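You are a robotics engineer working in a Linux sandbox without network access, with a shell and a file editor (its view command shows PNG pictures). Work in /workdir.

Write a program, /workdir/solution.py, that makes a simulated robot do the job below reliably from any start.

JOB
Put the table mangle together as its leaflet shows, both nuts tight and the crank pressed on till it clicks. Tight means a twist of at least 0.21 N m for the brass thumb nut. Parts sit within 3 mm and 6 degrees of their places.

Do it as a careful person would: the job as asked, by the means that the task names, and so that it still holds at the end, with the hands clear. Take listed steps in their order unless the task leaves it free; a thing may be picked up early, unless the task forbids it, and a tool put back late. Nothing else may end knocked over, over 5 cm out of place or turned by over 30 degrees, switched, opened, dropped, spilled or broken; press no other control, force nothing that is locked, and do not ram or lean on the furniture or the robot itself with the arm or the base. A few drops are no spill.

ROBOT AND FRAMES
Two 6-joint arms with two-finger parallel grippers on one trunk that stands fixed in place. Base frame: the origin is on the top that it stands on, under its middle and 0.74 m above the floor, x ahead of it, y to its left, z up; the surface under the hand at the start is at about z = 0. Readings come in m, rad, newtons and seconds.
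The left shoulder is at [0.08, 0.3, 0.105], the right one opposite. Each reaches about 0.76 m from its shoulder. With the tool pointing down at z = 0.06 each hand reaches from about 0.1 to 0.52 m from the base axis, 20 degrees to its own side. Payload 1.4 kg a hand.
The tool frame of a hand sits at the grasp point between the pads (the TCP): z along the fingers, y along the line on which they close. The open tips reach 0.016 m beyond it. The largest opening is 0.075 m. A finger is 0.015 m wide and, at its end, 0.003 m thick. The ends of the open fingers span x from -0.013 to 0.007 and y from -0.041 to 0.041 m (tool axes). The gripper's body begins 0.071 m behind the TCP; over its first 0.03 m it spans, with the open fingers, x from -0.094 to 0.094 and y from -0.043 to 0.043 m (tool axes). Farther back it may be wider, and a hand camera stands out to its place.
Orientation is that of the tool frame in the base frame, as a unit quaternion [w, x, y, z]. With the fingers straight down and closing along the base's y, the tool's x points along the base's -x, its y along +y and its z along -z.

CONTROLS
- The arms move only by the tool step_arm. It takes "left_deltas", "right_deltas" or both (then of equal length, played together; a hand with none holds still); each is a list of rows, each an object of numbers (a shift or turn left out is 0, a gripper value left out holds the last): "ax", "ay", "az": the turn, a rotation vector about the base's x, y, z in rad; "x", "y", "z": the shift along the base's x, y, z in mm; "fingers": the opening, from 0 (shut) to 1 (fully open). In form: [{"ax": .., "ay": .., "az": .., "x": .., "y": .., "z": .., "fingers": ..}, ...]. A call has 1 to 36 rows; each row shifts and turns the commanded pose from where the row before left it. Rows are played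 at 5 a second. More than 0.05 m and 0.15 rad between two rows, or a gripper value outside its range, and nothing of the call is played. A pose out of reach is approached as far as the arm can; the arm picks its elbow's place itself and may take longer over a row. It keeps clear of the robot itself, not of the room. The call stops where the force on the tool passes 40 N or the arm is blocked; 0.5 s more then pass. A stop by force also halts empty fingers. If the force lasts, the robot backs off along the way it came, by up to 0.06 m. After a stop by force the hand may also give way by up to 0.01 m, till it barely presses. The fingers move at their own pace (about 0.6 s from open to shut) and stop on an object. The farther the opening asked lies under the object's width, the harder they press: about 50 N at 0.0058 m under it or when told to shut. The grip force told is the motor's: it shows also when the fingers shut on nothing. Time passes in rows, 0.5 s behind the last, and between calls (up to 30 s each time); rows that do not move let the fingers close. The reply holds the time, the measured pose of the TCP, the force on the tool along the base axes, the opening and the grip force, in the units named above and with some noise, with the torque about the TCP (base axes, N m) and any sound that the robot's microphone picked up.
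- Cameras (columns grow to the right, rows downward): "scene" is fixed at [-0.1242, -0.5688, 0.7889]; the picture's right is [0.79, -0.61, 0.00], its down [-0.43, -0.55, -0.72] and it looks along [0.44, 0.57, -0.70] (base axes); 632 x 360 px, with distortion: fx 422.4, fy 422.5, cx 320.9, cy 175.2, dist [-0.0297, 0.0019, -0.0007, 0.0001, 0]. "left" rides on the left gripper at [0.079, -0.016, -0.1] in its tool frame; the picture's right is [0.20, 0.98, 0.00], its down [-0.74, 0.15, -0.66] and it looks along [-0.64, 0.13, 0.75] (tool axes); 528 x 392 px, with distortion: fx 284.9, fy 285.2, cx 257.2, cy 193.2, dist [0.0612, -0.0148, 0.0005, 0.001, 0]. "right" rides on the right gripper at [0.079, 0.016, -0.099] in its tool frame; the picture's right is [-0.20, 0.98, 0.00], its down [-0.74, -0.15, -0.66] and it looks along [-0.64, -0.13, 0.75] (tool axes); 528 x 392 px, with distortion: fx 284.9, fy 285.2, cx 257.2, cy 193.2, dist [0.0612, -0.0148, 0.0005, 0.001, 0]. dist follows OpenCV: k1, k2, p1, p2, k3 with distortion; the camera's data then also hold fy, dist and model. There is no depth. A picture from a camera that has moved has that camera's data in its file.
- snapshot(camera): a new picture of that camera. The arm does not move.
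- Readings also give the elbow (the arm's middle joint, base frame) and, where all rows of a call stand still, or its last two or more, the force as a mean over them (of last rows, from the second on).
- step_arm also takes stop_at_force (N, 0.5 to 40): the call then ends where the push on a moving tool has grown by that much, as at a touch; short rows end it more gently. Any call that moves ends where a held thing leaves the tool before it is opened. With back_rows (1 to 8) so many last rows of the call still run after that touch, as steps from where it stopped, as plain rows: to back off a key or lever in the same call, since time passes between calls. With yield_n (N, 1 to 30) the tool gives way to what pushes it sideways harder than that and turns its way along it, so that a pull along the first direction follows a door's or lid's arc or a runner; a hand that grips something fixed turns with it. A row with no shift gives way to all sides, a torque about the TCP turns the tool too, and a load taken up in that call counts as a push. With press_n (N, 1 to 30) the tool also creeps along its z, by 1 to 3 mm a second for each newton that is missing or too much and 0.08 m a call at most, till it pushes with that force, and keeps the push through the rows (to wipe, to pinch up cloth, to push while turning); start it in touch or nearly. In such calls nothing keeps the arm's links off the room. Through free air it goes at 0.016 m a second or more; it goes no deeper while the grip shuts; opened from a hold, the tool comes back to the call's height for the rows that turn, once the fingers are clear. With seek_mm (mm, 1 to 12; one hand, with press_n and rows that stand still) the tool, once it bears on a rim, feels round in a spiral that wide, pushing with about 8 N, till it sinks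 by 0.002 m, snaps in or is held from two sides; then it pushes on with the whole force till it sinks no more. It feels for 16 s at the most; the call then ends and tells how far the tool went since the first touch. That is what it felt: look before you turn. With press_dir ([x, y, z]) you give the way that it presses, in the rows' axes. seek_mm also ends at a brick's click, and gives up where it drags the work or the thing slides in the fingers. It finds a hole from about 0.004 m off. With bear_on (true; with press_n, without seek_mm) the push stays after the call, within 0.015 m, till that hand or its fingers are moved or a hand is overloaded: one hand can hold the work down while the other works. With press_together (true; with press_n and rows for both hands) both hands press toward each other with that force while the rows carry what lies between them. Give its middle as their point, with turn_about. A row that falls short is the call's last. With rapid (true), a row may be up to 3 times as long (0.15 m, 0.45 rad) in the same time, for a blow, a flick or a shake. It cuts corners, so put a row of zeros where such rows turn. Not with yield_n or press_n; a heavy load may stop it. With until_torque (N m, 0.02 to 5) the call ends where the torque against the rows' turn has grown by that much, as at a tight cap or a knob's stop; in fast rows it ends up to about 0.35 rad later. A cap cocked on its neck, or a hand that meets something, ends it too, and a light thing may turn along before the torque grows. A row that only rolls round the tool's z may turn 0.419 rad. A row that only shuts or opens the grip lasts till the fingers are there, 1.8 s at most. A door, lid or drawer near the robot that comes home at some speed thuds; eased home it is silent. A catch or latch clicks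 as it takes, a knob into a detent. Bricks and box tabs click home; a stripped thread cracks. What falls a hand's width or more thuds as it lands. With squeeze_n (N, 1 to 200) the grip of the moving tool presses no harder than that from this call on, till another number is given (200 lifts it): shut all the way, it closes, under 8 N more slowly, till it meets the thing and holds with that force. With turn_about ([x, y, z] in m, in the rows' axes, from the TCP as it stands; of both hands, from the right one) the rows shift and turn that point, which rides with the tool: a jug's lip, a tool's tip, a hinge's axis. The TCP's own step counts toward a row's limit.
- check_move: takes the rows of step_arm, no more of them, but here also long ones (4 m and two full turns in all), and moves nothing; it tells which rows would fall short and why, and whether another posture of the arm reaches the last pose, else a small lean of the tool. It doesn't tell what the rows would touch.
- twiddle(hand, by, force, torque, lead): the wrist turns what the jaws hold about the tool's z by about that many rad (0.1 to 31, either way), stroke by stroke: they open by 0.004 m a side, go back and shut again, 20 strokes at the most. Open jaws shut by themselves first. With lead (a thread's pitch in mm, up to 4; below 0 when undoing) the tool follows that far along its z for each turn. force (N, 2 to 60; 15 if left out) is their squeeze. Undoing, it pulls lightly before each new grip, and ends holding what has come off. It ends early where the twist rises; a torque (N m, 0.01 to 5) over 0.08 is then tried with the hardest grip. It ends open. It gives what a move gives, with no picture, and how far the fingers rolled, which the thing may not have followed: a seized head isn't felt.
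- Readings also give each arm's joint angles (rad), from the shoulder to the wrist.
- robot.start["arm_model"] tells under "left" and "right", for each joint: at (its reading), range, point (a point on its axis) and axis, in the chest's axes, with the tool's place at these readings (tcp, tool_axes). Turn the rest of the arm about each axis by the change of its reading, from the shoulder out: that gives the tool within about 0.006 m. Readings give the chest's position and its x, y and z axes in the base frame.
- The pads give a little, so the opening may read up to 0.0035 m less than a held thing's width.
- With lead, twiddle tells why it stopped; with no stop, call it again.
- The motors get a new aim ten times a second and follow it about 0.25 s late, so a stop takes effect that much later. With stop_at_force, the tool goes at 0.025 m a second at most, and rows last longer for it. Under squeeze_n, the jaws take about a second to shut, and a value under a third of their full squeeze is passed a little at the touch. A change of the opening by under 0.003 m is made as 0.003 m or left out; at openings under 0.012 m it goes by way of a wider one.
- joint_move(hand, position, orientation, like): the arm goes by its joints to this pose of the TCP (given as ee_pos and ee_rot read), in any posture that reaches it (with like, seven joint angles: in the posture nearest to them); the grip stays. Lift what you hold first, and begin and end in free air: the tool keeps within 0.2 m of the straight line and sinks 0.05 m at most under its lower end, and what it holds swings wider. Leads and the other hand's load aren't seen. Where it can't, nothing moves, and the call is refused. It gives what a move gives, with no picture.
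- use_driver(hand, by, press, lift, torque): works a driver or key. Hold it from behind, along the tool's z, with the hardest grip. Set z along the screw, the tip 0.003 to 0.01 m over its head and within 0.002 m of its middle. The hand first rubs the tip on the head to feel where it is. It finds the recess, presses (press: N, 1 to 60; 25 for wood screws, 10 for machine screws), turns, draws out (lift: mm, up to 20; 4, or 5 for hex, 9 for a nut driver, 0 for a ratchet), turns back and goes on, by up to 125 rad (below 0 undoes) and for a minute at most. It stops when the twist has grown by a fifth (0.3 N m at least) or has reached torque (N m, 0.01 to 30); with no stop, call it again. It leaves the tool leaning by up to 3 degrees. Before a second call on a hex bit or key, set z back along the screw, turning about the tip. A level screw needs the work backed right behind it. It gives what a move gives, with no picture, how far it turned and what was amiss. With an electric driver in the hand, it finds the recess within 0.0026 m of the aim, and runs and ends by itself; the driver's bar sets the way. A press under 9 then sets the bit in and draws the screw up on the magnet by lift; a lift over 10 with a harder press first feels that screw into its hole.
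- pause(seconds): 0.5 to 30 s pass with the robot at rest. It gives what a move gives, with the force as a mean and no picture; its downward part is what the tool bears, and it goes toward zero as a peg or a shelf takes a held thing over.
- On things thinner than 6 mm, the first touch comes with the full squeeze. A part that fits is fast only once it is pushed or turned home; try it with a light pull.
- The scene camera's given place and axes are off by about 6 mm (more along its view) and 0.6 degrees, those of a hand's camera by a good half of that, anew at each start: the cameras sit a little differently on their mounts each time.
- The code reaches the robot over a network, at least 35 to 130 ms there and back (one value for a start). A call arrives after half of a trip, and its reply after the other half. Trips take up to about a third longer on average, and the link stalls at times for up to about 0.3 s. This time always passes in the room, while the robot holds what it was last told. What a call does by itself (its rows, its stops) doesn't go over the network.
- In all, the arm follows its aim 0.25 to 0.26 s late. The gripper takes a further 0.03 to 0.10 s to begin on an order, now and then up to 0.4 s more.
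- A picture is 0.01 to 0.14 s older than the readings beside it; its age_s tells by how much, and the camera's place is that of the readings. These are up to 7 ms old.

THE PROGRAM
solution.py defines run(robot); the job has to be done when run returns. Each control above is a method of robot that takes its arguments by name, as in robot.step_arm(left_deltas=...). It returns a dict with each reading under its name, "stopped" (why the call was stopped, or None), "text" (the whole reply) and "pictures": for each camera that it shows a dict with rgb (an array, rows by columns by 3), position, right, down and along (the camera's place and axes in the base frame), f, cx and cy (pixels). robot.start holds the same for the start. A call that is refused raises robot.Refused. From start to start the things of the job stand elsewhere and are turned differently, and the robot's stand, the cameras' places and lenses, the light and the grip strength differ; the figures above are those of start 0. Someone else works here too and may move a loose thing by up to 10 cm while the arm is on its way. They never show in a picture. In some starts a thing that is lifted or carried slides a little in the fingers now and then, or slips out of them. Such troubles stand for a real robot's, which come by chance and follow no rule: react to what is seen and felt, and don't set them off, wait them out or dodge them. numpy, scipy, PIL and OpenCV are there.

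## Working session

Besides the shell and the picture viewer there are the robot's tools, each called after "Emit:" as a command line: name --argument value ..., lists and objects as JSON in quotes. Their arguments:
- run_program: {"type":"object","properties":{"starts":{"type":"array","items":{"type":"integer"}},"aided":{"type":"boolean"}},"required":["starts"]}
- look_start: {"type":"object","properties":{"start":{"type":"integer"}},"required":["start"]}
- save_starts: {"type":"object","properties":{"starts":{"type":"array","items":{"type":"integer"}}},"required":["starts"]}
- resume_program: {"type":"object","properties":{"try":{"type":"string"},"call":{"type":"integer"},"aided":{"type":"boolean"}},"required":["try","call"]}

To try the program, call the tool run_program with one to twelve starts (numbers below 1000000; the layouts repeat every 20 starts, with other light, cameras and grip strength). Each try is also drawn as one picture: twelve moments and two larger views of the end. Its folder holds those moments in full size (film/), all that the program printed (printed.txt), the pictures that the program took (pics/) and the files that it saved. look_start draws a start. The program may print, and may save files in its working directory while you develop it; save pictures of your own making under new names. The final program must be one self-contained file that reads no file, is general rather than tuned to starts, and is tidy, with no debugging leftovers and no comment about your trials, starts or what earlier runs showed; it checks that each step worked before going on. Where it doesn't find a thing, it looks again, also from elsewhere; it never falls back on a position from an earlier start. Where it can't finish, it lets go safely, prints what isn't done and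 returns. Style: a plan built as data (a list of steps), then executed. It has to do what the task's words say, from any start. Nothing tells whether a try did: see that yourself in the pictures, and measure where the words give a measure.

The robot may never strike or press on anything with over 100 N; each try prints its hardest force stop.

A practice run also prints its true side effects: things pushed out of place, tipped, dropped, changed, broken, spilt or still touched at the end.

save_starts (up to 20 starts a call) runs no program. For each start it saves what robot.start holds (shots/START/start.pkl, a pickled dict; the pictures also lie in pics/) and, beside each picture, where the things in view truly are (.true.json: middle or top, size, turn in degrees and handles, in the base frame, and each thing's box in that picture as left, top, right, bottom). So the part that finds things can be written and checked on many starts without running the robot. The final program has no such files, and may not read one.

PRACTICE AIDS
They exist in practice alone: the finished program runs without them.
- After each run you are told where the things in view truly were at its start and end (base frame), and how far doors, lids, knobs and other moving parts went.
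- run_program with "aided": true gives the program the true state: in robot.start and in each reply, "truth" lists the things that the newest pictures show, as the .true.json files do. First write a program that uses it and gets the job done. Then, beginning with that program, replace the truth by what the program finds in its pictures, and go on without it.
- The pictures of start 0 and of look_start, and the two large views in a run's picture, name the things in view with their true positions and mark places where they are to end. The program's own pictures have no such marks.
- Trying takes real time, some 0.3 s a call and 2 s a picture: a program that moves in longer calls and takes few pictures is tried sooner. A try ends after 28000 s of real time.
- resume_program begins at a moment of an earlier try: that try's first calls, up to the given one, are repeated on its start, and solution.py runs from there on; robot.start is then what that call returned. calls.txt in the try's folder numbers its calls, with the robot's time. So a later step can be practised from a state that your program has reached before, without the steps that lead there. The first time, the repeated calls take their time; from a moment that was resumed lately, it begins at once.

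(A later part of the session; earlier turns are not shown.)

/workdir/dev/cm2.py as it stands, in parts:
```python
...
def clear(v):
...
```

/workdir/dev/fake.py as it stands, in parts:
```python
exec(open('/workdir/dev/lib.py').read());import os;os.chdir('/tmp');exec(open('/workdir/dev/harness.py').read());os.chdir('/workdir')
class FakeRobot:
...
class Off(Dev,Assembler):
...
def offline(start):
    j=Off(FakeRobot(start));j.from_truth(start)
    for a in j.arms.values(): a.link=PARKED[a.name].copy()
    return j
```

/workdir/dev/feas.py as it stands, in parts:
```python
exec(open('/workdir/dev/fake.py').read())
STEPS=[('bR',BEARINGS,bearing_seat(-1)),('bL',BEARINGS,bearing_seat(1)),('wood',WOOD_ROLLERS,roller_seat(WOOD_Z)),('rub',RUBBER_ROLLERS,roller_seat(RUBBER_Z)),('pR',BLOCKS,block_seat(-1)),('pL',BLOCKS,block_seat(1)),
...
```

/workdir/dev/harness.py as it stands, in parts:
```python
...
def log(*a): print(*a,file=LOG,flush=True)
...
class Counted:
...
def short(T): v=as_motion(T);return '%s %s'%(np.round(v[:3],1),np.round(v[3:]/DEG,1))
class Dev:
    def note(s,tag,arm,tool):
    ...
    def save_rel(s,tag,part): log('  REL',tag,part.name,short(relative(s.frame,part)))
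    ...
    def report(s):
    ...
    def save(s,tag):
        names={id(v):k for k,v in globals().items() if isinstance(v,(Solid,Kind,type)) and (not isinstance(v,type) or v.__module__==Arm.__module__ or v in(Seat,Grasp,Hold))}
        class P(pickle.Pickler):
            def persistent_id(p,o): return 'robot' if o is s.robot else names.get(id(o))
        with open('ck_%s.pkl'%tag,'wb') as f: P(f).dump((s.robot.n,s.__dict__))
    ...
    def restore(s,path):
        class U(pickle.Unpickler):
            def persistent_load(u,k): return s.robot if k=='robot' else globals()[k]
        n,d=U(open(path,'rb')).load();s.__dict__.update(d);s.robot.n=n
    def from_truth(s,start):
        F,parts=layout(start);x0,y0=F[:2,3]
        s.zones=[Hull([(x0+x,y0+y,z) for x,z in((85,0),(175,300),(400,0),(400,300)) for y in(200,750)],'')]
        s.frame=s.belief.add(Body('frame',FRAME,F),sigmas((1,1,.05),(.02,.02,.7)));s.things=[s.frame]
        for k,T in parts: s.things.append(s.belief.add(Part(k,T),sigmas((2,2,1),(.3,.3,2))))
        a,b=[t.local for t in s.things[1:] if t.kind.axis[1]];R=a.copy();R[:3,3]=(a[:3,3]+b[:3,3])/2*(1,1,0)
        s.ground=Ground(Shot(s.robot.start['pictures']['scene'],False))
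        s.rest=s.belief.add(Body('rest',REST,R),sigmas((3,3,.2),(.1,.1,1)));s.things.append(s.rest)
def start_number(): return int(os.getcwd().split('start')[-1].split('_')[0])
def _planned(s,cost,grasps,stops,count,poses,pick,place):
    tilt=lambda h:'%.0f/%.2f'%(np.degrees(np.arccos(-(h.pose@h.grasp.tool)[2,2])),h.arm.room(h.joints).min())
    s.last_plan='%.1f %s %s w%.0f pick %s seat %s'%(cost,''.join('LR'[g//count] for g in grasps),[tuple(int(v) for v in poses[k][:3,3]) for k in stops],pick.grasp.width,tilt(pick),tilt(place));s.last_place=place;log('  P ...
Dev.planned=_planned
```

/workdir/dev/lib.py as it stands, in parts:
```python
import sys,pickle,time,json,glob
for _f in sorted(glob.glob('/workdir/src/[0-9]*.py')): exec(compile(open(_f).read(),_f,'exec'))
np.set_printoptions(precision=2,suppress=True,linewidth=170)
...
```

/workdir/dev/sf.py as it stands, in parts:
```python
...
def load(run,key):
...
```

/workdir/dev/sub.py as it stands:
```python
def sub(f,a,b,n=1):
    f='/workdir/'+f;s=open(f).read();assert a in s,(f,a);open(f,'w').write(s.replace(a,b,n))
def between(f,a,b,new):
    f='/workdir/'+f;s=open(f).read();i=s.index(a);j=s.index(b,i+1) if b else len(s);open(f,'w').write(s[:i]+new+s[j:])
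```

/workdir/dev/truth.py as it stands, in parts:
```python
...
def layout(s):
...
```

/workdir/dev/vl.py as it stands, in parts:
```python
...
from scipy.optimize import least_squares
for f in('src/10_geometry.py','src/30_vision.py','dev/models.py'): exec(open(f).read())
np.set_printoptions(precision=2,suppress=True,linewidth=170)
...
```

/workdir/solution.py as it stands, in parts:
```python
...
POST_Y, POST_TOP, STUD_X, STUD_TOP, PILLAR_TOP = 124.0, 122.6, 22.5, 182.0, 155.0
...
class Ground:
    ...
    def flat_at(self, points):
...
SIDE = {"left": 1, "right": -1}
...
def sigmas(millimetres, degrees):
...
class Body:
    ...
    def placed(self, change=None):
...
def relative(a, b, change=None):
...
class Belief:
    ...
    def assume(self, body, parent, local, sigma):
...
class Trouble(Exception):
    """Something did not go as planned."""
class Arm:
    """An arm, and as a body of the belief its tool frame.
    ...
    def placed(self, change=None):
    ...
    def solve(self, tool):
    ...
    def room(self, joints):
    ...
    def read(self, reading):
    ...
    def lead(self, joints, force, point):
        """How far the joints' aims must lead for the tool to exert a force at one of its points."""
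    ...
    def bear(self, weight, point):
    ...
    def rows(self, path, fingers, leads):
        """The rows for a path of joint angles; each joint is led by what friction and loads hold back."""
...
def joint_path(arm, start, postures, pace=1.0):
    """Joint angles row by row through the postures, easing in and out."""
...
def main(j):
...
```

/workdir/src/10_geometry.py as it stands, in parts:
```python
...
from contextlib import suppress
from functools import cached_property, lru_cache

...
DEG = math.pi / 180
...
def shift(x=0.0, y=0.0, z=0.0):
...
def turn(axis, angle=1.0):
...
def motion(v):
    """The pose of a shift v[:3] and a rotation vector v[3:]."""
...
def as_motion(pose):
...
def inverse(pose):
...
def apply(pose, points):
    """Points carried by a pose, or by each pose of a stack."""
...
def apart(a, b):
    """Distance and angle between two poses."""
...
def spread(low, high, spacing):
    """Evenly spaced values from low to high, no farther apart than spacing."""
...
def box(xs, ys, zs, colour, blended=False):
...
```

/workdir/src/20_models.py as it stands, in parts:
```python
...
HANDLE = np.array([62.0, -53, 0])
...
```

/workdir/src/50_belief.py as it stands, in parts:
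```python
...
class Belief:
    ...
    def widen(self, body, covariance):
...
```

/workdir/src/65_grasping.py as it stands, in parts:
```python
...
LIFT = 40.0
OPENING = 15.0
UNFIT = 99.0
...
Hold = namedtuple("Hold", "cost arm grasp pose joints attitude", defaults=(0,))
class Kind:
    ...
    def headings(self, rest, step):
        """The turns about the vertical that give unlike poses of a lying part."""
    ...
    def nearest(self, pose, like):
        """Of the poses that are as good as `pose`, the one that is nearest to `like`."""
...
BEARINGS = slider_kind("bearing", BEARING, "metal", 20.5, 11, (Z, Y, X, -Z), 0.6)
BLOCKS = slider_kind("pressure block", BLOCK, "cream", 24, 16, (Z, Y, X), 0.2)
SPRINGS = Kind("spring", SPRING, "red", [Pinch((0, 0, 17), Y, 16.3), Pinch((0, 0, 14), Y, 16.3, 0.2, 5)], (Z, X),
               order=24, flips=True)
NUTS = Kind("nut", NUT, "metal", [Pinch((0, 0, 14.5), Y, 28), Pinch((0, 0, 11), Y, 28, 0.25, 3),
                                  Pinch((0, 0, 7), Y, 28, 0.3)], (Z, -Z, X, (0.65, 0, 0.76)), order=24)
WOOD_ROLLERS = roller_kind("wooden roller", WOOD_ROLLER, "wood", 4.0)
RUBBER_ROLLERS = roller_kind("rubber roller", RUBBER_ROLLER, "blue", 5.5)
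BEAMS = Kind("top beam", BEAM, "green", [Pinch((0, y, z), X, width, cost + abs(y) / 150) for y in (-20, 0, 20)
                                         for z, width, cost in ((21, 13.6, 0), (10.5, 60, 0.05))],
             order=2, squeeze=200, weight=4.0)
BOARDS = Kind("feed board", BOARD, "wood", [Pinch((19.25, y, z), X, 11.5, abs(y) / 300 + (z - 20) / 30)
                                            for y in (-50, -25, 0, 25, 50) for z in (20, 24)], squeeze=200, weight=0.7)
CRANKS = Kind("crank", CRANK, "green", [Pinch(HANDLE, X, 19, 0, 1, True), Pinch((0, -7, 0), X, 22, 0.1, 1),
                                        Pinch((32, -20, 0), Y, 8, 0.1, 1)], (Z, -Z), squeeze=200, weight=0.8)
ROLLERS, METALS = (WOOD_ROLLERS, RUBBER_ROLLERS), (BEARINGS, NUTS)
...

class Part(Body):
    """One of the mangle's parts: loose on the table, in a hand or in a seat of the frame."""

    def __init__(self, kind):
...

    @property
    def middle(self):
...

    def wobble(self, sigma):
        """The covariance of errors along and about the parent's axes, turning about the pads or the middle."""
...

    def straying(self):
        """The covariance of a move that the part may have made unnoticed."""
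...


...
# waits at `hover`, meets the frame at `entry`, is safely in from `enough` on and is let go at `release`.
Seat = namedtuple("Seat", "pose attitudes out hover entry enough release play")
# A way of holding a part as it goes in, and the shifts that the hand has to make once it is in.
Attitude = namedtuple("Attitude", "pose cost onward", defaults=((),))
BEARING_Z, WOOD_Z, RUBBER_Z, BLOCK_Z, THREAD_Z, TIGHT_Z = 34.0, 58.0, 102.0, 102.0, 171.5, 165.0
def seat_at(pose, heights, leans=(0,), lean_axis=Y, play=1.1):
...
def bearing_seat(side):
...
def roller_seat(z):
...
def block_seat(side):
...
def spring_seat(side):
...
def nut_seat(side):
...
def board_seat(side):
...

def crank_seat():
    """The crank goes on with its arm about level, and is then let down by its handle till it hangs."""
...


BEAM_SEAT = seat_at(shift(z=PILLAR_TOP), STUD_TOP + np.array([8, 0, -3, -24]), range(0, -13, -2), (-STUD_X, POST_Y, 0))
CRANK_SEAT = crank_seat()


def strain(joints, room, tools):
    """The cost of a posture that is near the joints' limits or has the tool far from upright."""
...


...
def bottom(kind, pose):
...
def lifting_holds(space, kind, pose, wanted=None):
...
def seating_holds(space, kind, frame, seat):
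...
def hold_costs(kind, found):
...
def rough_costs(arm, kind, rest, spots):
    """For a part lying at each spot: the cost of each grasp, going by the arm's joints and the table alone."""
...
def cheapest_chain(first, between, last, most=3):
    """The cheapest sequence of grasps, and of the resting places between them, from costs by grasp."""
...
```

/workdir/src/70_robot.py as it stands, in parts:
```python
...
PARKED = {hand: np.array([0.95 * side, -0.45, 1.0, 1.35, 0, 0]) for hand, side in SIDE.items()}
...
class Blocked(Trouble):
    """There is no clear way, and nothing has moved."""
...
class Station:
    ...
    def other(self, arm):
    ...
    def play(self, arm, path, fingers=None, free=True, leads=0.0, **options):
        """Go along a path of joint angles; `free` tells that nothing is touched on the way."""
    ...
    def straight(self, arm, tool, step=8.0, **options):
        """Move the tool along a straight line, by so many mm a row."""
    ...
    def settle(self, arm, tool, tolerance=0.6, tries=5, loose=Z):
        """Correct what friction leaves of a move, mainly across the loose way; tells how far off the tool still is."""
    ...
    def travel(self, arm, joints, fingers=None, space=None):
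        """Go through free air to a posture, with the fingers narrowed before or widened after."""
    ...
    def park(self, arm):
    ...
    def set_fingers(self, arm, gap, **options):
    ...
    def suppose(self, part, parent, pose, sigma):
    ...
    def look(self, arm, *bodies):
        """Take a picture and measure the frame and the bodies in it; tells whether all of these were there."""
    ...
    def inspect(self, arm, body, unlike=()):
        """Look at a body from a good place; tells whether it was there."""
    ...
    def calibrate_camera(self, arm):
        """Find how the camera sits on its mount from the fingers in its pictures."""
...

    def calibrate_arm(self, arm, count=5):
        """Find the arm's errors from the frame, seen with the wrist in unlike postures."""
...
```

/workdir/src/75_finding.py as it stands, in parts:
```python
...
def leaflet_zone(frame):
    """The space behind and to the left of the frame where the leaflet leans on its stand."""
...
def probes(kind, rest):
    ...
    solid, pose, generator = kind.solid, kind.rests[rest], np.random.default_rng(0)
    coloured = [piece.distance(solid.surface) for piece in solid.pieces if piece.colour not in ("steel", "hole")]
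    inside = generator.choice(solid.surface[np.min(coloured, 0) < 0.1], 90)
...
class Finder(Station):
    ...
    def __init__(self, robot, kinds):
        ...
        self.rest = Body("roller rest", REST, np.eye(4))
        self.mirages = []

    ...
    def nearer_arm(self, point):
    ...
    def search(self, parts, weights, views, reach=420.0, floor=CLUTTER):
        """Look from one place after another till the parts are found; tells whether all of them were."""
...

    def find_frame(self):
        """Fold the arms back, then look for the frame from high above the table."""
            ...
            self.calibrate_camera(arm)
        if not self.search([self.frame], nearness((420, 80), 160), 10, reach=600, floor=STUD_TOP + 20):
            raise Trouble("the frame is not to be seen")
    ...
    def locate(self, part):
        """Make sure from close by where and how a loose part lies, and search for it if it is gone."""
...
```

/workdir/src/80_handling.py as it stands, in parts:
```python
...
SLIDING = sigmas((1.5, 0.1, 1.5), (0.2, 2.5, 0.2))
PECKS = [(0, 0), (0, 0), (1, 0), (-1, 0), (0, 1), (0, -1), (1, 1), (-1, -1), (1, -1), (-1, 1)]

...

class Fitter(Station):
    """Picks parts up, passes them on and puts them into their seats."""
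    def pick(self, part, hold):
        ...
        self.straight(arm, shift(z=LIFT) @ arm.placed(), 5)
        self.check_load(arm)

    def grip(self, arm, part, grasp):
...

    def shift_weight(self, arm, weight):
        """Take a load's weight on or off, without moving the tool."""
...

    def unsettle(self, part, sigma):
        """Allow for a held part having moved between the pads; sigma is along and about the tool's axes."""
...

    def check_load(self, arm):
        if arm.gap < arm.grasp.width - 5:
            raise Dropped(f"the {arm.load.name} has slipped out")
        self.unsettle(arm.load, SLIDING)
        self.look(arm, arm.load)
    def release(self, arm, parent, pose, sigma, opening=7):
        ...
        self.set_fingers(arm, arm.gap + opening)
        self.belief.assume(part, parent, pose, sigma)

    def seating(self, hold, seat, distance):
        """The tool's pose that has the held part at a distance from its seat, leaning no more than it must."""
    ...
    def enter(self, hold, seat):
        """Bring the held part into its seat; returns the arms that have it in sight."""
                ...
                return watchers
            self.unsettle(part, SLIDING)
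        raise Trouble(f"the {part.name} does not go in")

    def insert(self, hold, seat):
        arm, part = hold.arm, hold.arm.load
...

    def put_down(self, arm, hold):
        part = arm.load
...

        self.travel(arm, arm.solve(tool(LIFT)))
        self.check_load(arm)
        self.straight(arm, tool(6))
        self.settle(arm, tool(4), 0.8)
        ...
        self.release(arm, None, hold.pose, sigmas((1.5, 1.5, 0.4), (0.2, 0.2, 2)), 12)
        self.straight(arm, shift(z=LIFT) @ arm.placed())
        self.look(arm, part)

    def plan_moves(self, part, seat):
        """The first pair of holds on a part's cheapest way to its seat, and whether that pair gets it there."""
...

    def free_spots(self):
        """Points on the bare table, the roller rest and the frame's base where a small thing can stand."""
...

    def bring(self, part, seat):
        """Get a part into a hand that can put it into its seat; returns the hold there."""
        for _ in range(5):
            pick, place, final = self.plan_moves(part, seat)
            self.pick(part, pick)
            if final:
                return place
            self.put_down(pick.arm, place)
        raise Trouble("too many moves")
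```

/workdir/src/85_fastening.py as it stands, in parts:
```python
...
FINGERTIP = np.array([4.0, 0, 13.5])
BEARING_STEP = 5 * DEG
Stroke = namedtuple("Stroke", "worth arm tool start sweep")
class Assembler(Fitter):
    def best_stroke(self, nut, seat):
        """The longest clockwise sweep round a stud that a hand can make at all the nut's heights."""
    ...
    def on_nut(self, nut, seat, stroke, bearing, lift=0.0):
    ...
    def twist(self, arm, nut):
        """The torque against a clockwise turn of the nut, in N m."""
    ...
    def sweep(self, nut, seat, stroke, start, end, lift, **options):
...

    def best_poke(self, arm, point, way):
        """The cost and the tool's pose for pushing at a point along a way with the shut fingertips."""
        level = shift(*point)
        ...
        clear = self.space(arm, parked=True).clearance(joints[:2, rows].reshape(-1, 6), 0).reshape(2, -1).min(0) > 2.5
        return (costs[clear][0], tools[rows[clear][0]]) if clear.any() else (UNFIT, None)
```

```bash
cd /workdir; cat > /tmp/e.py <<'E'
exec(open('/workdir/dev/sub.py').read())
sub('src/75_finding.py','not in ("steel", "hole")]','not in ("steel", "hole", "handle")]')
f='src/80_handling.py'
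between(f,'class Part(Body)','    def shift_weight','''class Fitter(Finder):
    """Picks parts up, passes them on and puts them into their seats."""

    def pick(self, part, hold):
        arm, grasp, kind = hold.arm, hold.grasp, part.kind
        self.park(self.other(arm))
        self.travel(arm, hold.joints[-1], grasp.width + OPENING)

        def tool(height):
            return shift(z=height) @ kind.nearest(part.placed(), hold.pose) @ grasp.tool

        arm.escape = arm.placed()
        for height in (22, 3, 0):
            seen = self.look(arm, part)
            distance, angle = apart(tool(0), hold.pose @ grasp.tool)
            if (not seen and height > 0) or distance > 10 or angle > 15 * DEG:
                raise Trouble(f"the {part.name} is not where it was")
            self.straight(arm, tool(height))
        self.settle(arm, tool(0), 0.7)
        part.local = kind.nearest(part.placed(), hold.pose)
        self.grip(arm, part, grasp)
        self.shift_weight(arm, kind.weight)
        self.straight(arm, shift(z=LIFT) @ arm.placed(), 5)
        arm.escape = None
        self.check_load(arm)

    def grip(self, arm, part, grasp):
        """Shut the fingers on a part, which turns and moves into the middle between the pads."""
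        self.set_fingers(arm, 0, squeeze_n=part.kind.squeeze)
        if not -4.5 < arm.gap - grasp.width < 2.5:
            self.set_fingers(arm, max(arm.gap + 6, grasp.width + OPENING))
            raise Trouble(f"the fingers did not close on the {part.name} as they should")
        off = as_motion(relative(arm, part) @ grasp.tool) * (1, 0, 1, 0, 1, 0)
        self.suppose(part, arm, motion(off) @ inverse(grasp.tool), sigmas((1.5, 0.25, 1.5), (0.6, 3, 0.6)))
        arm.load, arm.grasp = part, grasp

''')
between(f,'    def unsettle(','    def check_load','')
sub(f,'self.unsettle(arm.load, SLIDING)','self.belief.widen(arm.load, arm.load.wobble(SLIDING))')
sub(f,'self.unsettle(part, SLIDING)','self.belief.widen(part, part.wobble(SLIDING))')
sub(f,'self.belief.assume(part, parent, pose, sigma)','self.suppose(part, parent, pose, sigma)')
sub(f,'''        self.check_load(arm)
        high =''','''        arm.escape = arm.placed()
        self.check_load(arm)
        high =''')
between(f,'    def insert(self','    def put_down','''    def let_down(self, arm, seat):
        """Lower a crank that is on its shaft by the handle, which turns between the pads, till it hangs."""
        frame, start = self.frame.placed(), arm.placed()
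        angle = as_motion(inverse(seat.pose) @ relative(self.frame, arm.load))[4]
        arc = np.array([apply(frame @ seat.pose @ turn(Y, step), HANDLE) for step in spread(angle, 0, 4 * DEG)])
        tools = np.array([shift(*step) @ start for step in arc - arc[0] + 2 * frame[:3, 1]])
        self.set_fingers(arm, 0, squeeze_n=6)
        self.play(arm, arm.solve(tools), free=False)
        self.note('down', arm, tools[-1])

    def insert(self, hold, seat):
        """Put the held part into its seat and let go; tells whether it was then seen."""
        arm, part = hold.arm, hold.arm.load
        self.clicks = 0
        watchers = self.enter(hold, seat)
        for watcher in watchers:
            self.look(watcher, part)
        self.save_rel('in', part)
        if len(seat.attitudes[hold.attitude].onward):
            self.let_down(arm, seat)
            away = arm.placed() @ shift(z=-45)
        else:
            away = self.seating(hold, seat, max(seat.hover, seat.release + 30))
            away = away if arm.room(arm.solve(away)) > 0.02 else self.seating(hold, seat, seat.hover)
        self.release(arm, self.frame, part.kind.nearest(seat.pose, relative(self.frame, part)), seated_doubt(seat))
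        part.seat = seat
        self.straight(arm, away)
        arm.escape = None
        return any([self.look(watcher, part) for watcher in watchers])

    def confirm(self, part, seen):
        """Make sure by eye that a part sits in its seat; one that does not counts as loose again."""
        seat, taken, amiss = part.seat, {hand: [] for hand in SIDE}, []
        nearer = self.nearer_arm(apply(self.frame.placed(), seat.pose[:3, 3]) - self.frame.local[:3, 3] / 2)
        for arm in (nearer, self.other(nearer), nearer, self.other(nearer), None):
            self.save_rel('seat', part)
            if seen and not sits(part, seat):
                amiss.append(part.local)
            self.suppose(part, self.frame, part.kind.nearest(seat.pose, part.local), seated_doubt(seat) / 3)
            if seen and not amiss or seen and amiss[-1] is not part.local and sits(part, seat) and False:
                return
        raise NotImplementedError

''')
E
python3 /tmp/e.py; python3 - <<'E'
exec(open('/workdir/dev/sub.py').read())
f='src/80_handling.py'
between(f,'    def confirm(self','    def put_down','''    def confirm(self, part, seen):
        """Make sure by eye that a part sits in its seat; one that does not counts as loose again."""
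        seat, taken, amiss = part.seat, {hand: [] for hand in SIDE}, []
        nearer = self.nearer_arm(apply(self.frame.placed(), seat.pose[:3, 3]) - 0.5 * self.frame.local[:3, 3])
        for arm in (None, nearer, self.other(nearer), nearer, self.other(nearer)):
            if arm is not None:
                self.suppose(part, self.frame, part.kind.nearest(seat.pose, part.local), seated_doubt(seat))
                self.park(self.other(arm))
                seen = self.inspect(arm, part, taken[arm.name])
                taken[arm.name].append(arm.joints)
            self.save_rel('seat %s' % seen, part)
            if seen and sits(part, seat):
                self.suppose(part, self.frame, part.kind.nearest(seat.pose, part.local), sigmas(0.7, 1))
                return
            if seen:
                amiss.append(part.placed())
            if len(amiss) == 3:
                break
        part.seat = None
        self.suppose(part, None, amiss[-1] if amiss else part.placed(), sigmas(2, 3))
        if not amiss:
            self.things.remove(part)
        raise Trouble(f"the {part.name} does not sit in its place")

''')
sub(f,'''class Fitter(''','''def seated_doubt(seat):
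    return sigmas(0.7 + 2.8 * np.abs(seat.out), (2, 2 + 6 * abs(seat.out[1]), 2))


def sits(part, seat):
    """Is a part as near to its seat as the eye can tell? It cannot be too deep, and a crank may swing."""
    home = part.kind.nearest(seat.pose, part.local)
    off = apply(part.local, part.kind.middle) - apply(home, part.kind.middle)
    if part.kind is CRANKS:
        return (part.local - home)[:3, 3] @ seat.out < 9 and part.local[1, 1] > math.cos(12 * DEG)
    return off @ seat.out < 3.2 and np.linalg.norm(np.cross(off, seat.out)) < 3.2 and apart(part.local, home)[1] < 6.5 * DEG


class Fitter(''')
sub(f,'''        self.travel(arm, arm.solve(tool(LIFT)))
''','''        self.travel(arm, arm.solve(tool(LIFT)))
        arm.escape = arm.placed()
''')
sub(f,'''        self.straight(arm, shift(z=LIFT) @ arm.placed())
        self.look(arm, part)
''','''        self.straight(arm, shift(z=LIFT) @ arm.placed())
        arm.escape = None
        self.look(arm, part)
''')
between(f,'    def plan_moves(','    def free_spots','''    def holder(self, part):
        """The number of the arm that holds a part and that of the grasp most like the present one, or None."""
        for hand, arm in enumerate(self.arms.values()):
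            if arm.load is part:
                gaps = np.array([apart(tool, inverse(part.local)) for tool in part.kind.tools])
                return hand, int((gaps @ (1, 40)).argmin())
        return None

    def plan_moves(self, part, seat):
        """The first pair of holds on a part's cheapest way to its seat, and whether that pair gets it there."""
        kind, count, held = part.kind, len(part.kind.grasps), self.holder(part)
        spaces = [self.space(arm, (part,), parked=True) for arm in self.arms.values()]
        picks = [{} if held else lifting_holds(space, kind, part.placed()) for space in spaces]
        if held:
            picks[held[0]][held[1]] = Hold(0.0, part.parent, None, None, None)
        places = [seating_holds(space, kind, self.frame.placed(), seat) for space in spaces]
        first, last = (np.concatenate([hold_costs(kind, found) for found in ends]) + part.setbacks.ravel() / 2
                       for ends in (picks, places))
        cost, grasps, stops = cheapest_chain(first, [], last)
        if cost > (UNFIT - 1 if kind in ROLLERS else 1.7):
            poses, between = self.resting_places(part, spaces[0])
            checked = {}
            while True:
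                cost, grasps, stops = cheapest_chain(first, between, last)
                open_ends = {(stop, grasp // count) for k, stop in enumerate(stops) for grasp in grasps[k:k + 2]} - set(checked)
                if not open_ends:
                    break
                for stop, hand in open_ends:
                    row = between[stop, hand * count:(hand + 1) * count]
                    checked[stop, hand] = lifting_holds(spaces[hand], kind, poses[stop], np.flatnonzero(row < UNFIT))
                    row[:] = np.maximum(row, hold_costs(kind, checked[stop, hand]))
        if cost >= UNFIT:
            raise Trouble(f"no way to bring the {part.name} to its place")
        hand, index = divmod(grasps[0], count)
        self.planned(cost, grasps, stops, count, stops and poses, picks[hand][index], places[grasps[-1] // count][grasps[-1] % count])
        part.setbacks[hand] += 0.7 * np.exp(-np.array([apart(tool, kind.tools[index]) for tool in kind.tools]) @ (0.1, 5))
        return picks[hand][index], (checked[stops[0], hand] if stops else places[hand])[index], not stops

    def resting_places(self, part, space):
        """Poses in which a part can be put down to be taken anew, and the rough cost of each grasp there."""
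        kind, spots, level = part.kind, self.free_spots(), bottom(part.kind, part.placed())
        if part.parent is None and level < 8:
            spots = np.vstack([spots, (*part.middle[:2], level)])
        upright = part.parent is None and kind.rests[0][2, :3] @ part.placed()[2, :3] > 0.9
        poses, costs = [], []
        for rest in kind.rests[:1 if upright else 3]:
            turned = np.array([shift(*spot) @ turn(Z, angle) for spot in spots for angle in kind.headings(rest, 22.5)])
            points = apply(turned @ rest, kind.load)
            free = space.tree.query(points + 22 * Z, distance_upper_bound=30)[0].min(1) > 18
            if kind.size > 50:
                free &= (self.ground.flat_at(points) | (turned[:, 2, 3:] > 1)).all(1)
            poses += list(turned[free] @ rest)
            detours = np.linalg.norm(turned[free, :3, 3] - part.middle, axis=1, keepdims=True) / 3000
            costs.append(detours + np.hstack([rough_costs(arm, kind, rest, turned[free]) for arm in self.arms.values()]))
        return poses, np.vstack(costs)

''')
between(f,'    def bring(self',None,'''    def bring(self, part, seat):
        """Get a part into a hand that can put it into its seat; returns the hold there."""
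        if self.holder(part) is None:
            self.locate(part)
        for _ in range(5):
            pick, place, final = self.plan_moves(part, seat)
            if pick.arm.load is None:
                self.pick(part, pick)
            if final:
                return place
            self.put_down(pick.arm, place)
            part.setbacks *= 0.5
        raise Trouble("too many moves")

    def fit(self, kind, seat):
        """Put a part of a kind into a seat."""
        def fitness(part):
            span = np.linalg.norm(part.middle - apply(self.frame.placed(), seat.pose[:3, 3]))
            return part.seat is not seat, not part.setbacks.any(), part not in self.things, span

        part = min((part for part in self.parts if part.kind is kind and part.seat in (None, seat)), key=fitness)
        self.aim = seat
        self.confirm(part, part.seat is None and self.insert(self.bring(part, seat), seat))

    def recover(self, dropped):
        """After a trouble: take stock of what the hands hold, and back them out into free air."""
        for arm in self.arms.values():
            part = arm.load
            if part is not None and (dropped or arm.gap < arm.grasp.width - 5):
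                arm.load = None
                arm.bear(0.0, np.zeros(3))
                self.give_up(part)
                self.set_fingers(arm, arm.grasp.width + 6)
            if arm.escape is not None:
                escape, arm.escape = arm.escape, None
                if arm.load is None and arm.gap > 3:
                    self.set_fingers(arm, arm.gap + 5)
                self.straight(arm, escape, free=False)

    def give_up(self, part):
        """A part has fallen: into its seat if it was right over it, else to somewhere below."""
        pose, seat = relative(self.frame, part), self.aim
        if np.linalg.norm(np.cross((pose - seat.pose)[:3, 3], seat.out)) < 8:
            self.suppose(part, self.frame, part.kind.nearest(seat.pose, pose), seated_doubt(seat))
            part.seat = seat
        else:
            self.suppose(part, None, part.placed(), sigmas(20, 20))
            self.things.remove(part)

    def set_aside(self, arm):
        """Put down what a hand holds, wherever there is room."""
        part, (hand, index) = arm.load, self.holder(arm.load)
        space = self.space(arm)
        poses, costs = self.resting_places(part, space)
        for stop in np.argsort(costs[:, hand * len(part.kind.grasps) + index])[:20]:
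            for hold in lifting_holds(space, part.kind, poses[stop], [index]).values():
                return self.put_down(arm, hold)
        raise Trouble(f"no room to put the {part.name} down")

    def withdraw(self):
        """Empty the hands and take them away from the work."""
        for arm in self.arms.values():
            if arm.load is not None:
                self.set_aside(arm)
        for arm in self.arms.values():
            with suppress(Blocked):
                self.park(arm)
        for arm in self.arms.values():
            self.park(arm)
''')
sub('src/65_grasping.py','''Seat = namedtuple("Seat", "pose attitudes out hover entry enough release play")
''','''@dataclass(eq=False)
class Seat:
    pose: np.ndarray
    attitudes: list
    out: np.ndarray
    hover: float
    entry: float
    enough: float
    release: float
    play: float


''')
sub('src/10_geometry.py','from functools','from dataclasses import dataclass\nfrom functools')
f='src/85_fastening.py'
sub(f,'''    def best_poke(''','''    def tighten(self, seat):
        """Run a nut down its stud stroke by stroke, and turn it firmly till it stands the twist."""
        nut = next(part for part in self.parts if part.seat is seat)
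        stroke = self.best_stroke(nut, seat)
        arm, end = stroke.arm, stroke.start - stroke.sweep
        self.park(self.other(arm))
        self.travel(arm, arm.solve(self.on_nut(nut, seat, stroke, stroke.start, 30)), NUT_GAP)
        arm.escape = arm.placed()
        self.look(arm, nut)
        self.straight(arm, self.on_nut(nut, seat, stroke, stroke.start), 4)
        free, squeeze, tight = [0.1], LIGHT_SQUEEZE, False
        for count in range(int(14 * math.pi / stroke.sweep) + 14):
            self.belief.widen(nut, nut.wobble(sigmas((0, 0, 0.4), 0)))
            self.look(arm, nut)
            self.settle(arm, self.on_nut(nut, seat, stroke, stroke.start), 0.8, 3)
            height = relative(self.frame, nut)[2, 3]
            if height < TIGHT_Z + 0.7 or count * stroke.sweep > 13 * math.pi:
                squeeze = min(max(FIRM_SQUEEZE, squeeze + 2), 45)
            self.set_fingers(arm, 0, squeeze_n=squeeze)
            if abs(arm.gap - 27.2) > 2.5:
                raise Trouble("the fingers did not close on the nut as they should")
            marks, twists = np.linspace(stroke.start, end, 3 if squeeze == LIGHT_SQUEEZE else 9), []
            for last, bearing in zip(marks, marks[1:]):
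                self.sweep(nut, seat, stroke, last, bearing, -1.5, free=False)
                twists.append(self.twist(arm, nut))
                tight = squeeze > LIGHT_SQUEEZE and twists[-1] > np.median(free) + TIGHT_TWIST
                if tight:
                    break
            self.note('k%d z %.1f sq %d twist %s' % (count, height, squeeze, np.round(twists, 2)), arm, arm.placed())
            free += twists * (squeeze == LIGHT_SQUEEZE)
            self.set_fingers(arm, NUT_GAP)
            if tight:
                break
            self.sweep(nut, seat, stroke, bearing, stroke.start, 0)
        self.look(arm, nut)
        self.straight(arm, self.on_nut(nut, seat, stroke, bearing, 14))
        self.sweep(nut, seat, stroke, bearing, stroke.start, 14)
        self.straight(arm, arm.escape)
        arm.escape = None
        if not tight or relative(self.frame, nut)[2, 3] > TIGHT_Z + 2.5:
            raise Trouble("the nut is not down and tight")

    def best_poke(''')
sub(f,'BEARING_STEP = ','NUT_GAP, LIGHT_SQUEEZE, FIRM_SQUEEZE = 40.0, 12.0, 30.0\nTIGHT_TWIST = 0.25\nBACKING, HARDEST_PUSH = 12.0, 36.0\nBEARING_STEP = ')
sub(f,'''"""The cost and the tool's pose for pushing at a point along a way with the shut fingertips."""''','''"""The tool's pose for pushing at a point along a way with the shut fingertips."""''')
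between(f,'        return (costs[clear][0]',None,'''        if not clear.any():
            raise Blocked("no way to push there")
        return tools[rows[clear][0]]

    def touch(self, arm, body, point, way):
        """Set the shut fingertips against a point of a body; returns the tool's pose there."""
        tool = self.best_poke(arm, apply(body.placed(), point), way)
        self.travel(arm, arm.solve(shift(*-30 * way) @ tool), 0)
        arm.escape = arm.placed()
        for back in (14, 6):
            self.look(arm, body)
            tool = shift(*apply(body.placed(), point) - apply(tool, FINGERTIP)) @ tool
            self.settle(arm, shift(*-back * way) @ tool, loose=way)
        self.straight(arm, tool, 2, free=False)
        return tool

    def push(self, arm, tool, way, start, end):
        """Change the force of fingertips that rest on something, in N."""
        joints = arm.solve(tool)
        leads = np.array([arm.lead(joints, force * way, FINGERTIP) for force in np.linspace(start, end, 5)[1:]])
        self.play(arm, [joints] * len(leads), free=False, leads=leads)

    def press_crank(self, seat):
        """Press the crank on till it clicks, while the other hand holds the frame against the push."""
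        crank, way = next(part for part in self.parts if part.seat is seat), self.frame.placed()[:3, 1]
        left, right, backing = self.arms["left"], self.arms["right"], None
        if self.clicks:
            return
        self.park(right)
        with suppress(Blocked):
            backing = self.touch(left, self.frame, (-20, 135.6, 90), -way)
        if backing is None:
            self.park(left)
        tool = aim = self.touch(right, crank, -24 * Y, way)
        if backing is not None:
            self.push(left, backing, -way, 0, BACKING)
            self.note('back', left, backing)
        for force in spread(0, HARDEST_PUSH, 4)[1:]:
            self.push(right, aim, way, force - 4, force)
            self.note('push %d' % force, right, tool)
            off = apply(right.placed() - tool, FINGERTIP)
            if self.clicks or off @ way > 14:
                break
            aim = shift(*-0.7 * (off - (off @ way) * way)) @ aim
        self.push(right, tool, way, force, 0)
        if backing is not None:
            self.push(left, backing, -way, BACKING, 0)
        self.recover(False)
        self.belief.widen(self.frame, self.frame.straying())
        self.belief.widen(crank, crank.wobble(seated_doubt(seat)))
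        self.look(right, crank)
        self.save_rel('pressed', crank)
        if not self.clicks:
            raise Trouble("the crank has not clicked")
''')
E
cat > src/90_plan.py <<'E'


# ----------------------------------------------------------------------------
# The plan
# ----------------------------------------------------------------------------

ATTEMPTS = 7
RIGHT, LEFT, FRONT, REAR = -1, 1, -1, 1
Step = namedtuple("Step", "title action arguments", defaults=((),))


def fitting(title, kind, seat):
    return Step("fit the " + title, Assembler.fit, (kind, seat))


def build_plan():
    """The steps in the leaflet's order."""
    nuts, crank = {"right": nut_seat(RIGHT), "left": nut_seat(LEFT)}, crank_seat()
    return [
        Step("fold the arms back", Assembler.fold_arms),
        Step("find the frame", Assembler.find_frame),
        Step("take the measure of the arms", Assembler.calibrate_arms),
        Step("find the parts", Assembler.survey),
        fitting("right bearing", BEARINGS, bearing_seat(RIGHT)),
        fitting("left bearing", BEARINGS, bearing_seat(LEFT)),
        fitting("wooden roller", WOOD_ROLLERS, roller_seat(WOOD_Z)),
        fitting("rubber roller", RUBBER_ROLLERS, roller_seat(RUBBER_Z)),
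        fitting("right pressure block", BLOCKS, block_seat(RIGHT)),
        fitting("left pressure block", BLOCKS, block_seat(LEFT)),
        fitting("right spring", SPRINGS, spring_seat(RIGHT)),
        fitting("left spring", SPRINGS, spring_seat(LEFT)),
        fitting("top beam", BEAMS, beam_seat()),
        *[fitting(side + " nut", NUTS, seat) for side, seat in nuts.items()],
        *[Step(f"tighten the {side} nut", Assembler.tighten, (seat,)) for side, seat in nuts.items()],
        fitting("front feed board", BOARDS, board_seat(FRONT)),
        fitting("rear feed board", BOARDS, board_seat(REAR)),
        fitting("crank", CRANKS, crank),
        Step("press the crank on", Assembler.press_crank, (crank,)),
    ]


def carry_out(assembler, step):
    """Try a step till it has worked; tells whether it did."""
    dropped = None
    for _ in range(ATTEMPTS):
        try:
            if dropped is not None:
                assembler.recover(dropped)
            step.action(assembler, *step.arguments)
            return True
        except (Trouble, ValueError, np.linalg.LinAlgError) as trouble:
            print(f"{step.title}: {trouble}")
            dropped = isinstance(trouble, Dropped)
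    with suppress(Trouble):
        assembler.recover(dropped)
    return False


def run(robot):
    plan = build_plan()
    assembler = Assembler(robot, [step.arguments[0] for step in plan if step.action is Assembler.fit])
    while plan and carry_out(assembler, plan[0]):
        plan.pop(0)
    carry_out(assembler, Step("take the hands away", Assembler.withdraw))
    print("Not done: " + "; ".join(step.title for step in plan) if plan else "The mangle is put together.")
E
python3 - <<'E'
exec(open('/workdir/dev/sub.py').read())
between('src/65_grasping.py','BEAM_SEAT = ','def strain','')
sub('src/65_grasping.py','def crank_seat():','''def beam_seat():
    return seat_at(shift(z=PILLAR_TOP), STUD_TOP + np.array([8, 0, -3, -24]), range(0, -13, -2), (-STUD_X, POST_Y, 0))


def crank_seat():''')
between('src/75_finding.py','    def find_frame','        if not self.search([self.frame]','''    def fold_arms(self):
        """Raise the hands up and back from wherever they are, and find how the cameras sit."""
        for arm in self.arms.values():
            if arm.placed()[2, 3] < STUD_TOP + 60:
                lifts = arm.joints + np.array([(0, -0.2, -0.1, 0, 0, 0), (0, -0.45, -0.1, -0.1, 0, 0)])
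                self.play(arm, joint_path(arm, arm.joints, [*lifts, PARKED[arm.name]]))
            self.calibrate_camera(arm)

    def find_frame(self):
        """Look for the frame from high above the near part of the table."""
        self.zones = [box((500, 900), (-900, 900), (0, 400), "")]
''')
between('src/70_robot.py','    def calibrate_arm(',None,'''    def calibrate_arms(self):
        """Find each arm's errors from the frame, seen with the wrist in unlike postures."""
        for arm in self.arms.values():
            self.park(self.other(arm))
            taken, good = [arm.joints], 0
            while good < 5:
                good += self.inspect(arm, self.frame, taken)
                taken.append(arm.joints)
                if len(taken) > 12:
                    raise Trouble("the frame cannot be made out")
''')
sub('src/75_finding.py','self.mirages = []','self.mirages, self.aim = [], None')
# harness
f='dev/harness.py'
sub(f,"and (not isinstance(v,type) or v.__module__==Arm.__module__ or v in(Seat,Grasp,Hold))}","and (not isinstance(v,type) or v.__module__==Arm.__module__ or v in(Attitude,Grasp,Hold))};names.update({id(st.arguments[-1]):k for k,st in enumerate(PLAN) if st.arguments})")
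sub(f,"return s.robot if k=='robot' else globals()[k]","return s.robot if k=='robot' else PLAN[k].arguments[-1] if isinstance(k,int) else globals()[k]")
sub(f,"def start_number()","PLAN=build_plan();PARTS=[st.arguments[0] for st in PLAN if st.action is Assembler.fit]\ndef start_number()")
between(f,'    def from_truth','PLAN=','''    def from_truth(s,start):
        F,parts=layout(start);s.zones=[leaflet_zone(F)];s.suppose(s.frame,None,F,sigmas((1,1,.05),(.02,.02,.7)));s.things=[s.frame]
        for k,T in parts:
            p=[p for p in s.parts if p.kind is k and p not in s.things][0];s.suppose(p,None,T,sigmas((2,2,1),(.3,.3,2)));s.things.append(p)
        a,b=[t.local for t in s.things[1:] if t.kind.axis[1]];R=a.copy();R[:3,3]=(a[:3,3]+b[:3,3])/2*(1,1,0);s.rest.local=R;s.things.append(s.rest)
    def strayed(s,body,fit): log('    STRAYED',body.name,'%.2f'%fit.support,short(motion(fit.values)))
    def matched(s,kind,rest,pose,full,contrast):
        if full>.4: log('       match',kind.name,rest,short(pose),'full %.2f contrast %.2f'%(full,contrast))
    def tried(s,kind,pose,support,bonus): log('       tried',kind.name,short(pose),'sup %.2f bonus %.2f'%(support,bonus))
    def sightings(s,arm,shot,kinds,*a):
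        if hasattr(shot,'n'):
            os.makedirs('scans',exist_ok=True)
            pickle.dump(dict(pic=shot.pic,hand=arm.name,camera=arm.camera.placed(),link={h:a.link for h,a in s.arms.items()},arms={h:(a.error,a.parent.local,a.camera.local,a.gap) for h,a in s.arms.items()},things=[(t.name,t.placed()) for t in s.things]),open('scans/%d_%d.pkl'%(shot.n,len(glob.glob('scans/%d_*'%shot.n))),'wb'))
        t=time.process_time();r=super().sightings(arm,shot,kinds,*a)
        log('   SIGHT #%d'%getattr(shot,'n',0),arm.name,'%.1fs'%(time.process_time()-t),[(x.kind.name,'%.2f'%x.worth,tuple(int(v) for v in x.pose[:3,3])) for x in r]);return r
    def against_truth(s,start):
        F,parts=layout(start);G=min((s.frame.placed(),s.frame.placed()@turn(Z,math.pi)),key=lambda T:apart(T,F)[1]);out=['frame %.0f/%.1f'%(apart(G,F)[0],apart(G,F)[1]/DEG)]
        for p in s.parts:
            if p not in s.things: out.append('MISSING '+p.name);continue
            if p.seat: continue
            P=F@inverse(G)@p.placed();e=[apart(P,p.kind.nearest(T,P)) for k,T in parts if k is p.kind]
            d,a=min(e) if e else (0,0);log('   TRUTH',p.name,'%.1f %.1f'%(d,a/DEG),short(P))
            if d>6 or a>8*DEG: out.append('%s %.0f/%.0f'%(p.name,d,a/DEG))
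        return out
''')
sub(f,"tilt=lambda h:'%.0f/%.2f'%(","tilt=lambda h:'held' if h.pose is None else '%.0f/%.2f'%(")
sub(f,"pick.grasp.width,","place.grasp.width,")
sub('dev/fake.py',"j=Off(FakeRobot(start));","j=Off(FakeRobot(start),PARTS);")
sub('dev/feas.py','BEAM_SEAT','beam_seat()');sub('dev/feas.py','CRANK_SEAT','crank_seat()')
sub('dev/lib.py',"exec(compile(open(_f).read(),_f,'exec'))","exec(compile(open(_f).read(),_f,'exec'))")
E
cat > dev/main.py <<'E'
class J(Dev,Assembler): pass
def run(robot):
    j=J(Counted(robot),PARTS) if not RESUME else J.__new__(J);first=0
    if RESUME: j.robot=Counted(robot);j.restore(RESUME[0]);first=RESUME[1];PATCH(j)
    import builtins
    def say(*a): log('TROUBLE #%d'%j.robot.n,*a,'\n',traceback.format_exc(limit=-3));builtins.print('#%d'%j.robot.n,*a)
    globals()['print']=lambda *a,**k:builtins.print(*a,**k) if k else say(*a)
    try:
        for k,step in enumerate(PLAN[:LAST]):
            if k<first: continue
            log('STEP',k,step.title,'#%d t%.0f'%(j.robot.n,j.robot.clock))
            if not carry_out(j,step): builtins.print('FAILED',step.title);break
            j.save(str(k+1))
            if k==3: r=j.against_truth(start_number());log(r);builtins.print(*r,sep='; ')
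        else: builtins.print('DONE')
        carry_out(j,Step('withdraw',Assembler.withdraw))
    except Exception: log(traceback.format_exc());builtins.print('CRASH',traceback.format_exc(limit=-1))
    j.report()
RESUME=None;LAST=99
def PATCH(j): pass
E
cat > dev/mk.sh <<'E'
#!/bin/bash
# mk.sh 'python overrides' : build solution.py from the modules + harness + dev/main.py
cd /workdir; (cat src/[0-9]*.py dev/harness.py dev/main.py; echo "$1") > solution.py; python3 -m py_compile solution.py
E
export OMP_NUM_THREADS=1; python3 dev/feas.py '[0,5]'; python3 -m pyflakes --version
```

```text
 0 bR    0.4s 1.3 RR [(236, -321, 4)] w15 pick 0/0.41 seat 22/0.19 att 0
 0 bL    0.3s 1.4 RL [(223, -271, 4)] w15 pick 8/0.33 seat 38/0.61 att 0
 0 wood  0.3s 0.7 L [] w44 pick 15/0.60 seat 33/0.42 att -0
 0 rub   0.5s 0.7 L [] w44 pick 15/0.53 seat 33/0.42 att -0
 0 pR    0.2s 0.7 R [] w15 pick 30/0.49 seat 30/0.39 att 0
 0 pL    0.7s 1.5 RL [(257, -82, 6)] w15 pick 0/0.41 seat 22/0.21 att 0
 0 sR    1.6s 0.7 R [] w16 pick 22/0.77 seat 23/0.24 att 0
 0 sL    4.6s 1.5 RL [(257, -82, 5)] w16 pick 0/0.39 seat 22/0.28 att 0
 0 beam  0.4s 1.2 L [] w60 pick 40/0.49 seat 40/0.17 att 0
 0 nR    1.5s 0.7 R [] w28 pick 30/0.81 seat 30/0.30 att 0
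 0 nL    1.2s 0.9 R [] w28 pick 45/0.57 seat 45/0.17 att 0
 0 fF    2.5s 0.7 L [] w12 pick 15/0.68 seat 15/0.30 att 2
 0 fB    1.4s 1.9 LL [(319, 231, 4)] w12 pick 0/0.41 seat 50/0.29 att 4
 0 crank 0.5s 1.5 RR [(507, -264, 15)] w19 pick 0/0.22 seat 33/0.42 att 0
 5 bR    0.2s 0.8 L [] w15 pick 38/0.43 seat 38/0.18 att 0
 5 bL    0.3s 1.9 RL [(180, -180, 0)] w15 pick 15/0.26 seat 22/0.30 att 0
 5 wood  0.4s 0.7 L [] w44 pick 15/0.60 seat 33/0.54 att -0
 5 rub   0.4s 0.7 L [] w44 pick 0/0.29 seat 30/0.33 att -0
 5 pR    0.2s 0.8 R [] w15 pick 38/0.52 seat 38/0.41 att 0
 5 pL    0.3s 1.4 RL [(180, -180, 0)] w15 pick 0/0.40 seat 22/0.29 att 0
 5 sR    2.0s 0.7 R [] w16 pick 30/0.78 seat 30/0.31 att 0
 5 sL    2.3s 1.4 RL [(180, -180, 0)] w16 pick 0/0.37 seat 22/0.32 att 0
 5 beam  0.6s 1.5 L [] w60 pick 40/0.75 seat 39/0.16 att -4
 5 nR    1.4s 0.7 R [] w28 pick 38/0.82 seat 38/0.36 att 0
 5 nL    1.6s 1.4 RL [(410, -110, 0)] w28 pick 0/0.28 seat 30/0.41 att 0
 5 fF    3.0s 0.7 L [] w12 pick 10/0.57 seat 10/0.24 att 0
 5 fB    1.4s 1.9 LL [(318, 332, 4)] w12 pick 10/0.26 seat 50/0.19 att 4
 5 crank 0.4s 1.0 R [] w19 pick 20/0.14 seat 25/0.22 att 0
python3.13: No module named pyflakes
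```

```bash
cd /workdir; python3 - <<'E'
exec(open('/workdir/dev/sub.py').read())
f='src/80_handling.py'
between(f,'        part.setbacks[hand] += 0.7','        return picks[hand]','        self.errand = Errand(part, seat, hand, index)\n')
sub(f,'            part.setbacks *= 0.5\n','            self.errand = None\n')
sub(f,' + part.setbacks.ravel() / 2',' + part.setbacks.ravel()')
sub(f,'not part.setbacks.any(), part not in self.things, span','self.holder(part) is None, part not in self.things, span')
sub(f,'        self.aim = seat\n','')
sub(f,'''self.insert(self.bring(part, seat), seat))
''','''self.insert(self.bring(part, seat), seat))
        self.errand = None
''')
sub(f,'self.give_up(part)','self.lose(part)')
sub(f,'def give_up(self, part):','def lose(self, part):')
sub(f,'relative(self.frame, part), self.aim','relative(self.frame, part), self.errand.seat')
sub(f,'''                self.straight(arm, escape, free=False)
''','''                self.straight(arm, escape, free=False)
        if self.errand is not None:
            part, _, hand, index = self.errand
            gaps = np.array([apart(tool, part.kind.tools[index]) for tool in part.kind.tools])
            part.setbacks[hand] += 0.35 * np.exp(-gaps @ (0.1, 5))
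''')
sub(f,'PECKS = [','Errand = namedtuple("Errand", "part seat hand index")\nPECKS = [')
sub(f,'''into their seats."""

''','''into their seats."""

    errand = None

''')
sub('src/75_finding.py','self.mirages, self.aim = [], None','self.mirages = []')
sub('dev/harness.py','v in(Attitude,Grasp,Hold)','v in(Attitude,Grasp,Hold,Errand)')
E
dev/mk.sh 'LAST=4'
```

```text
(no output)
```

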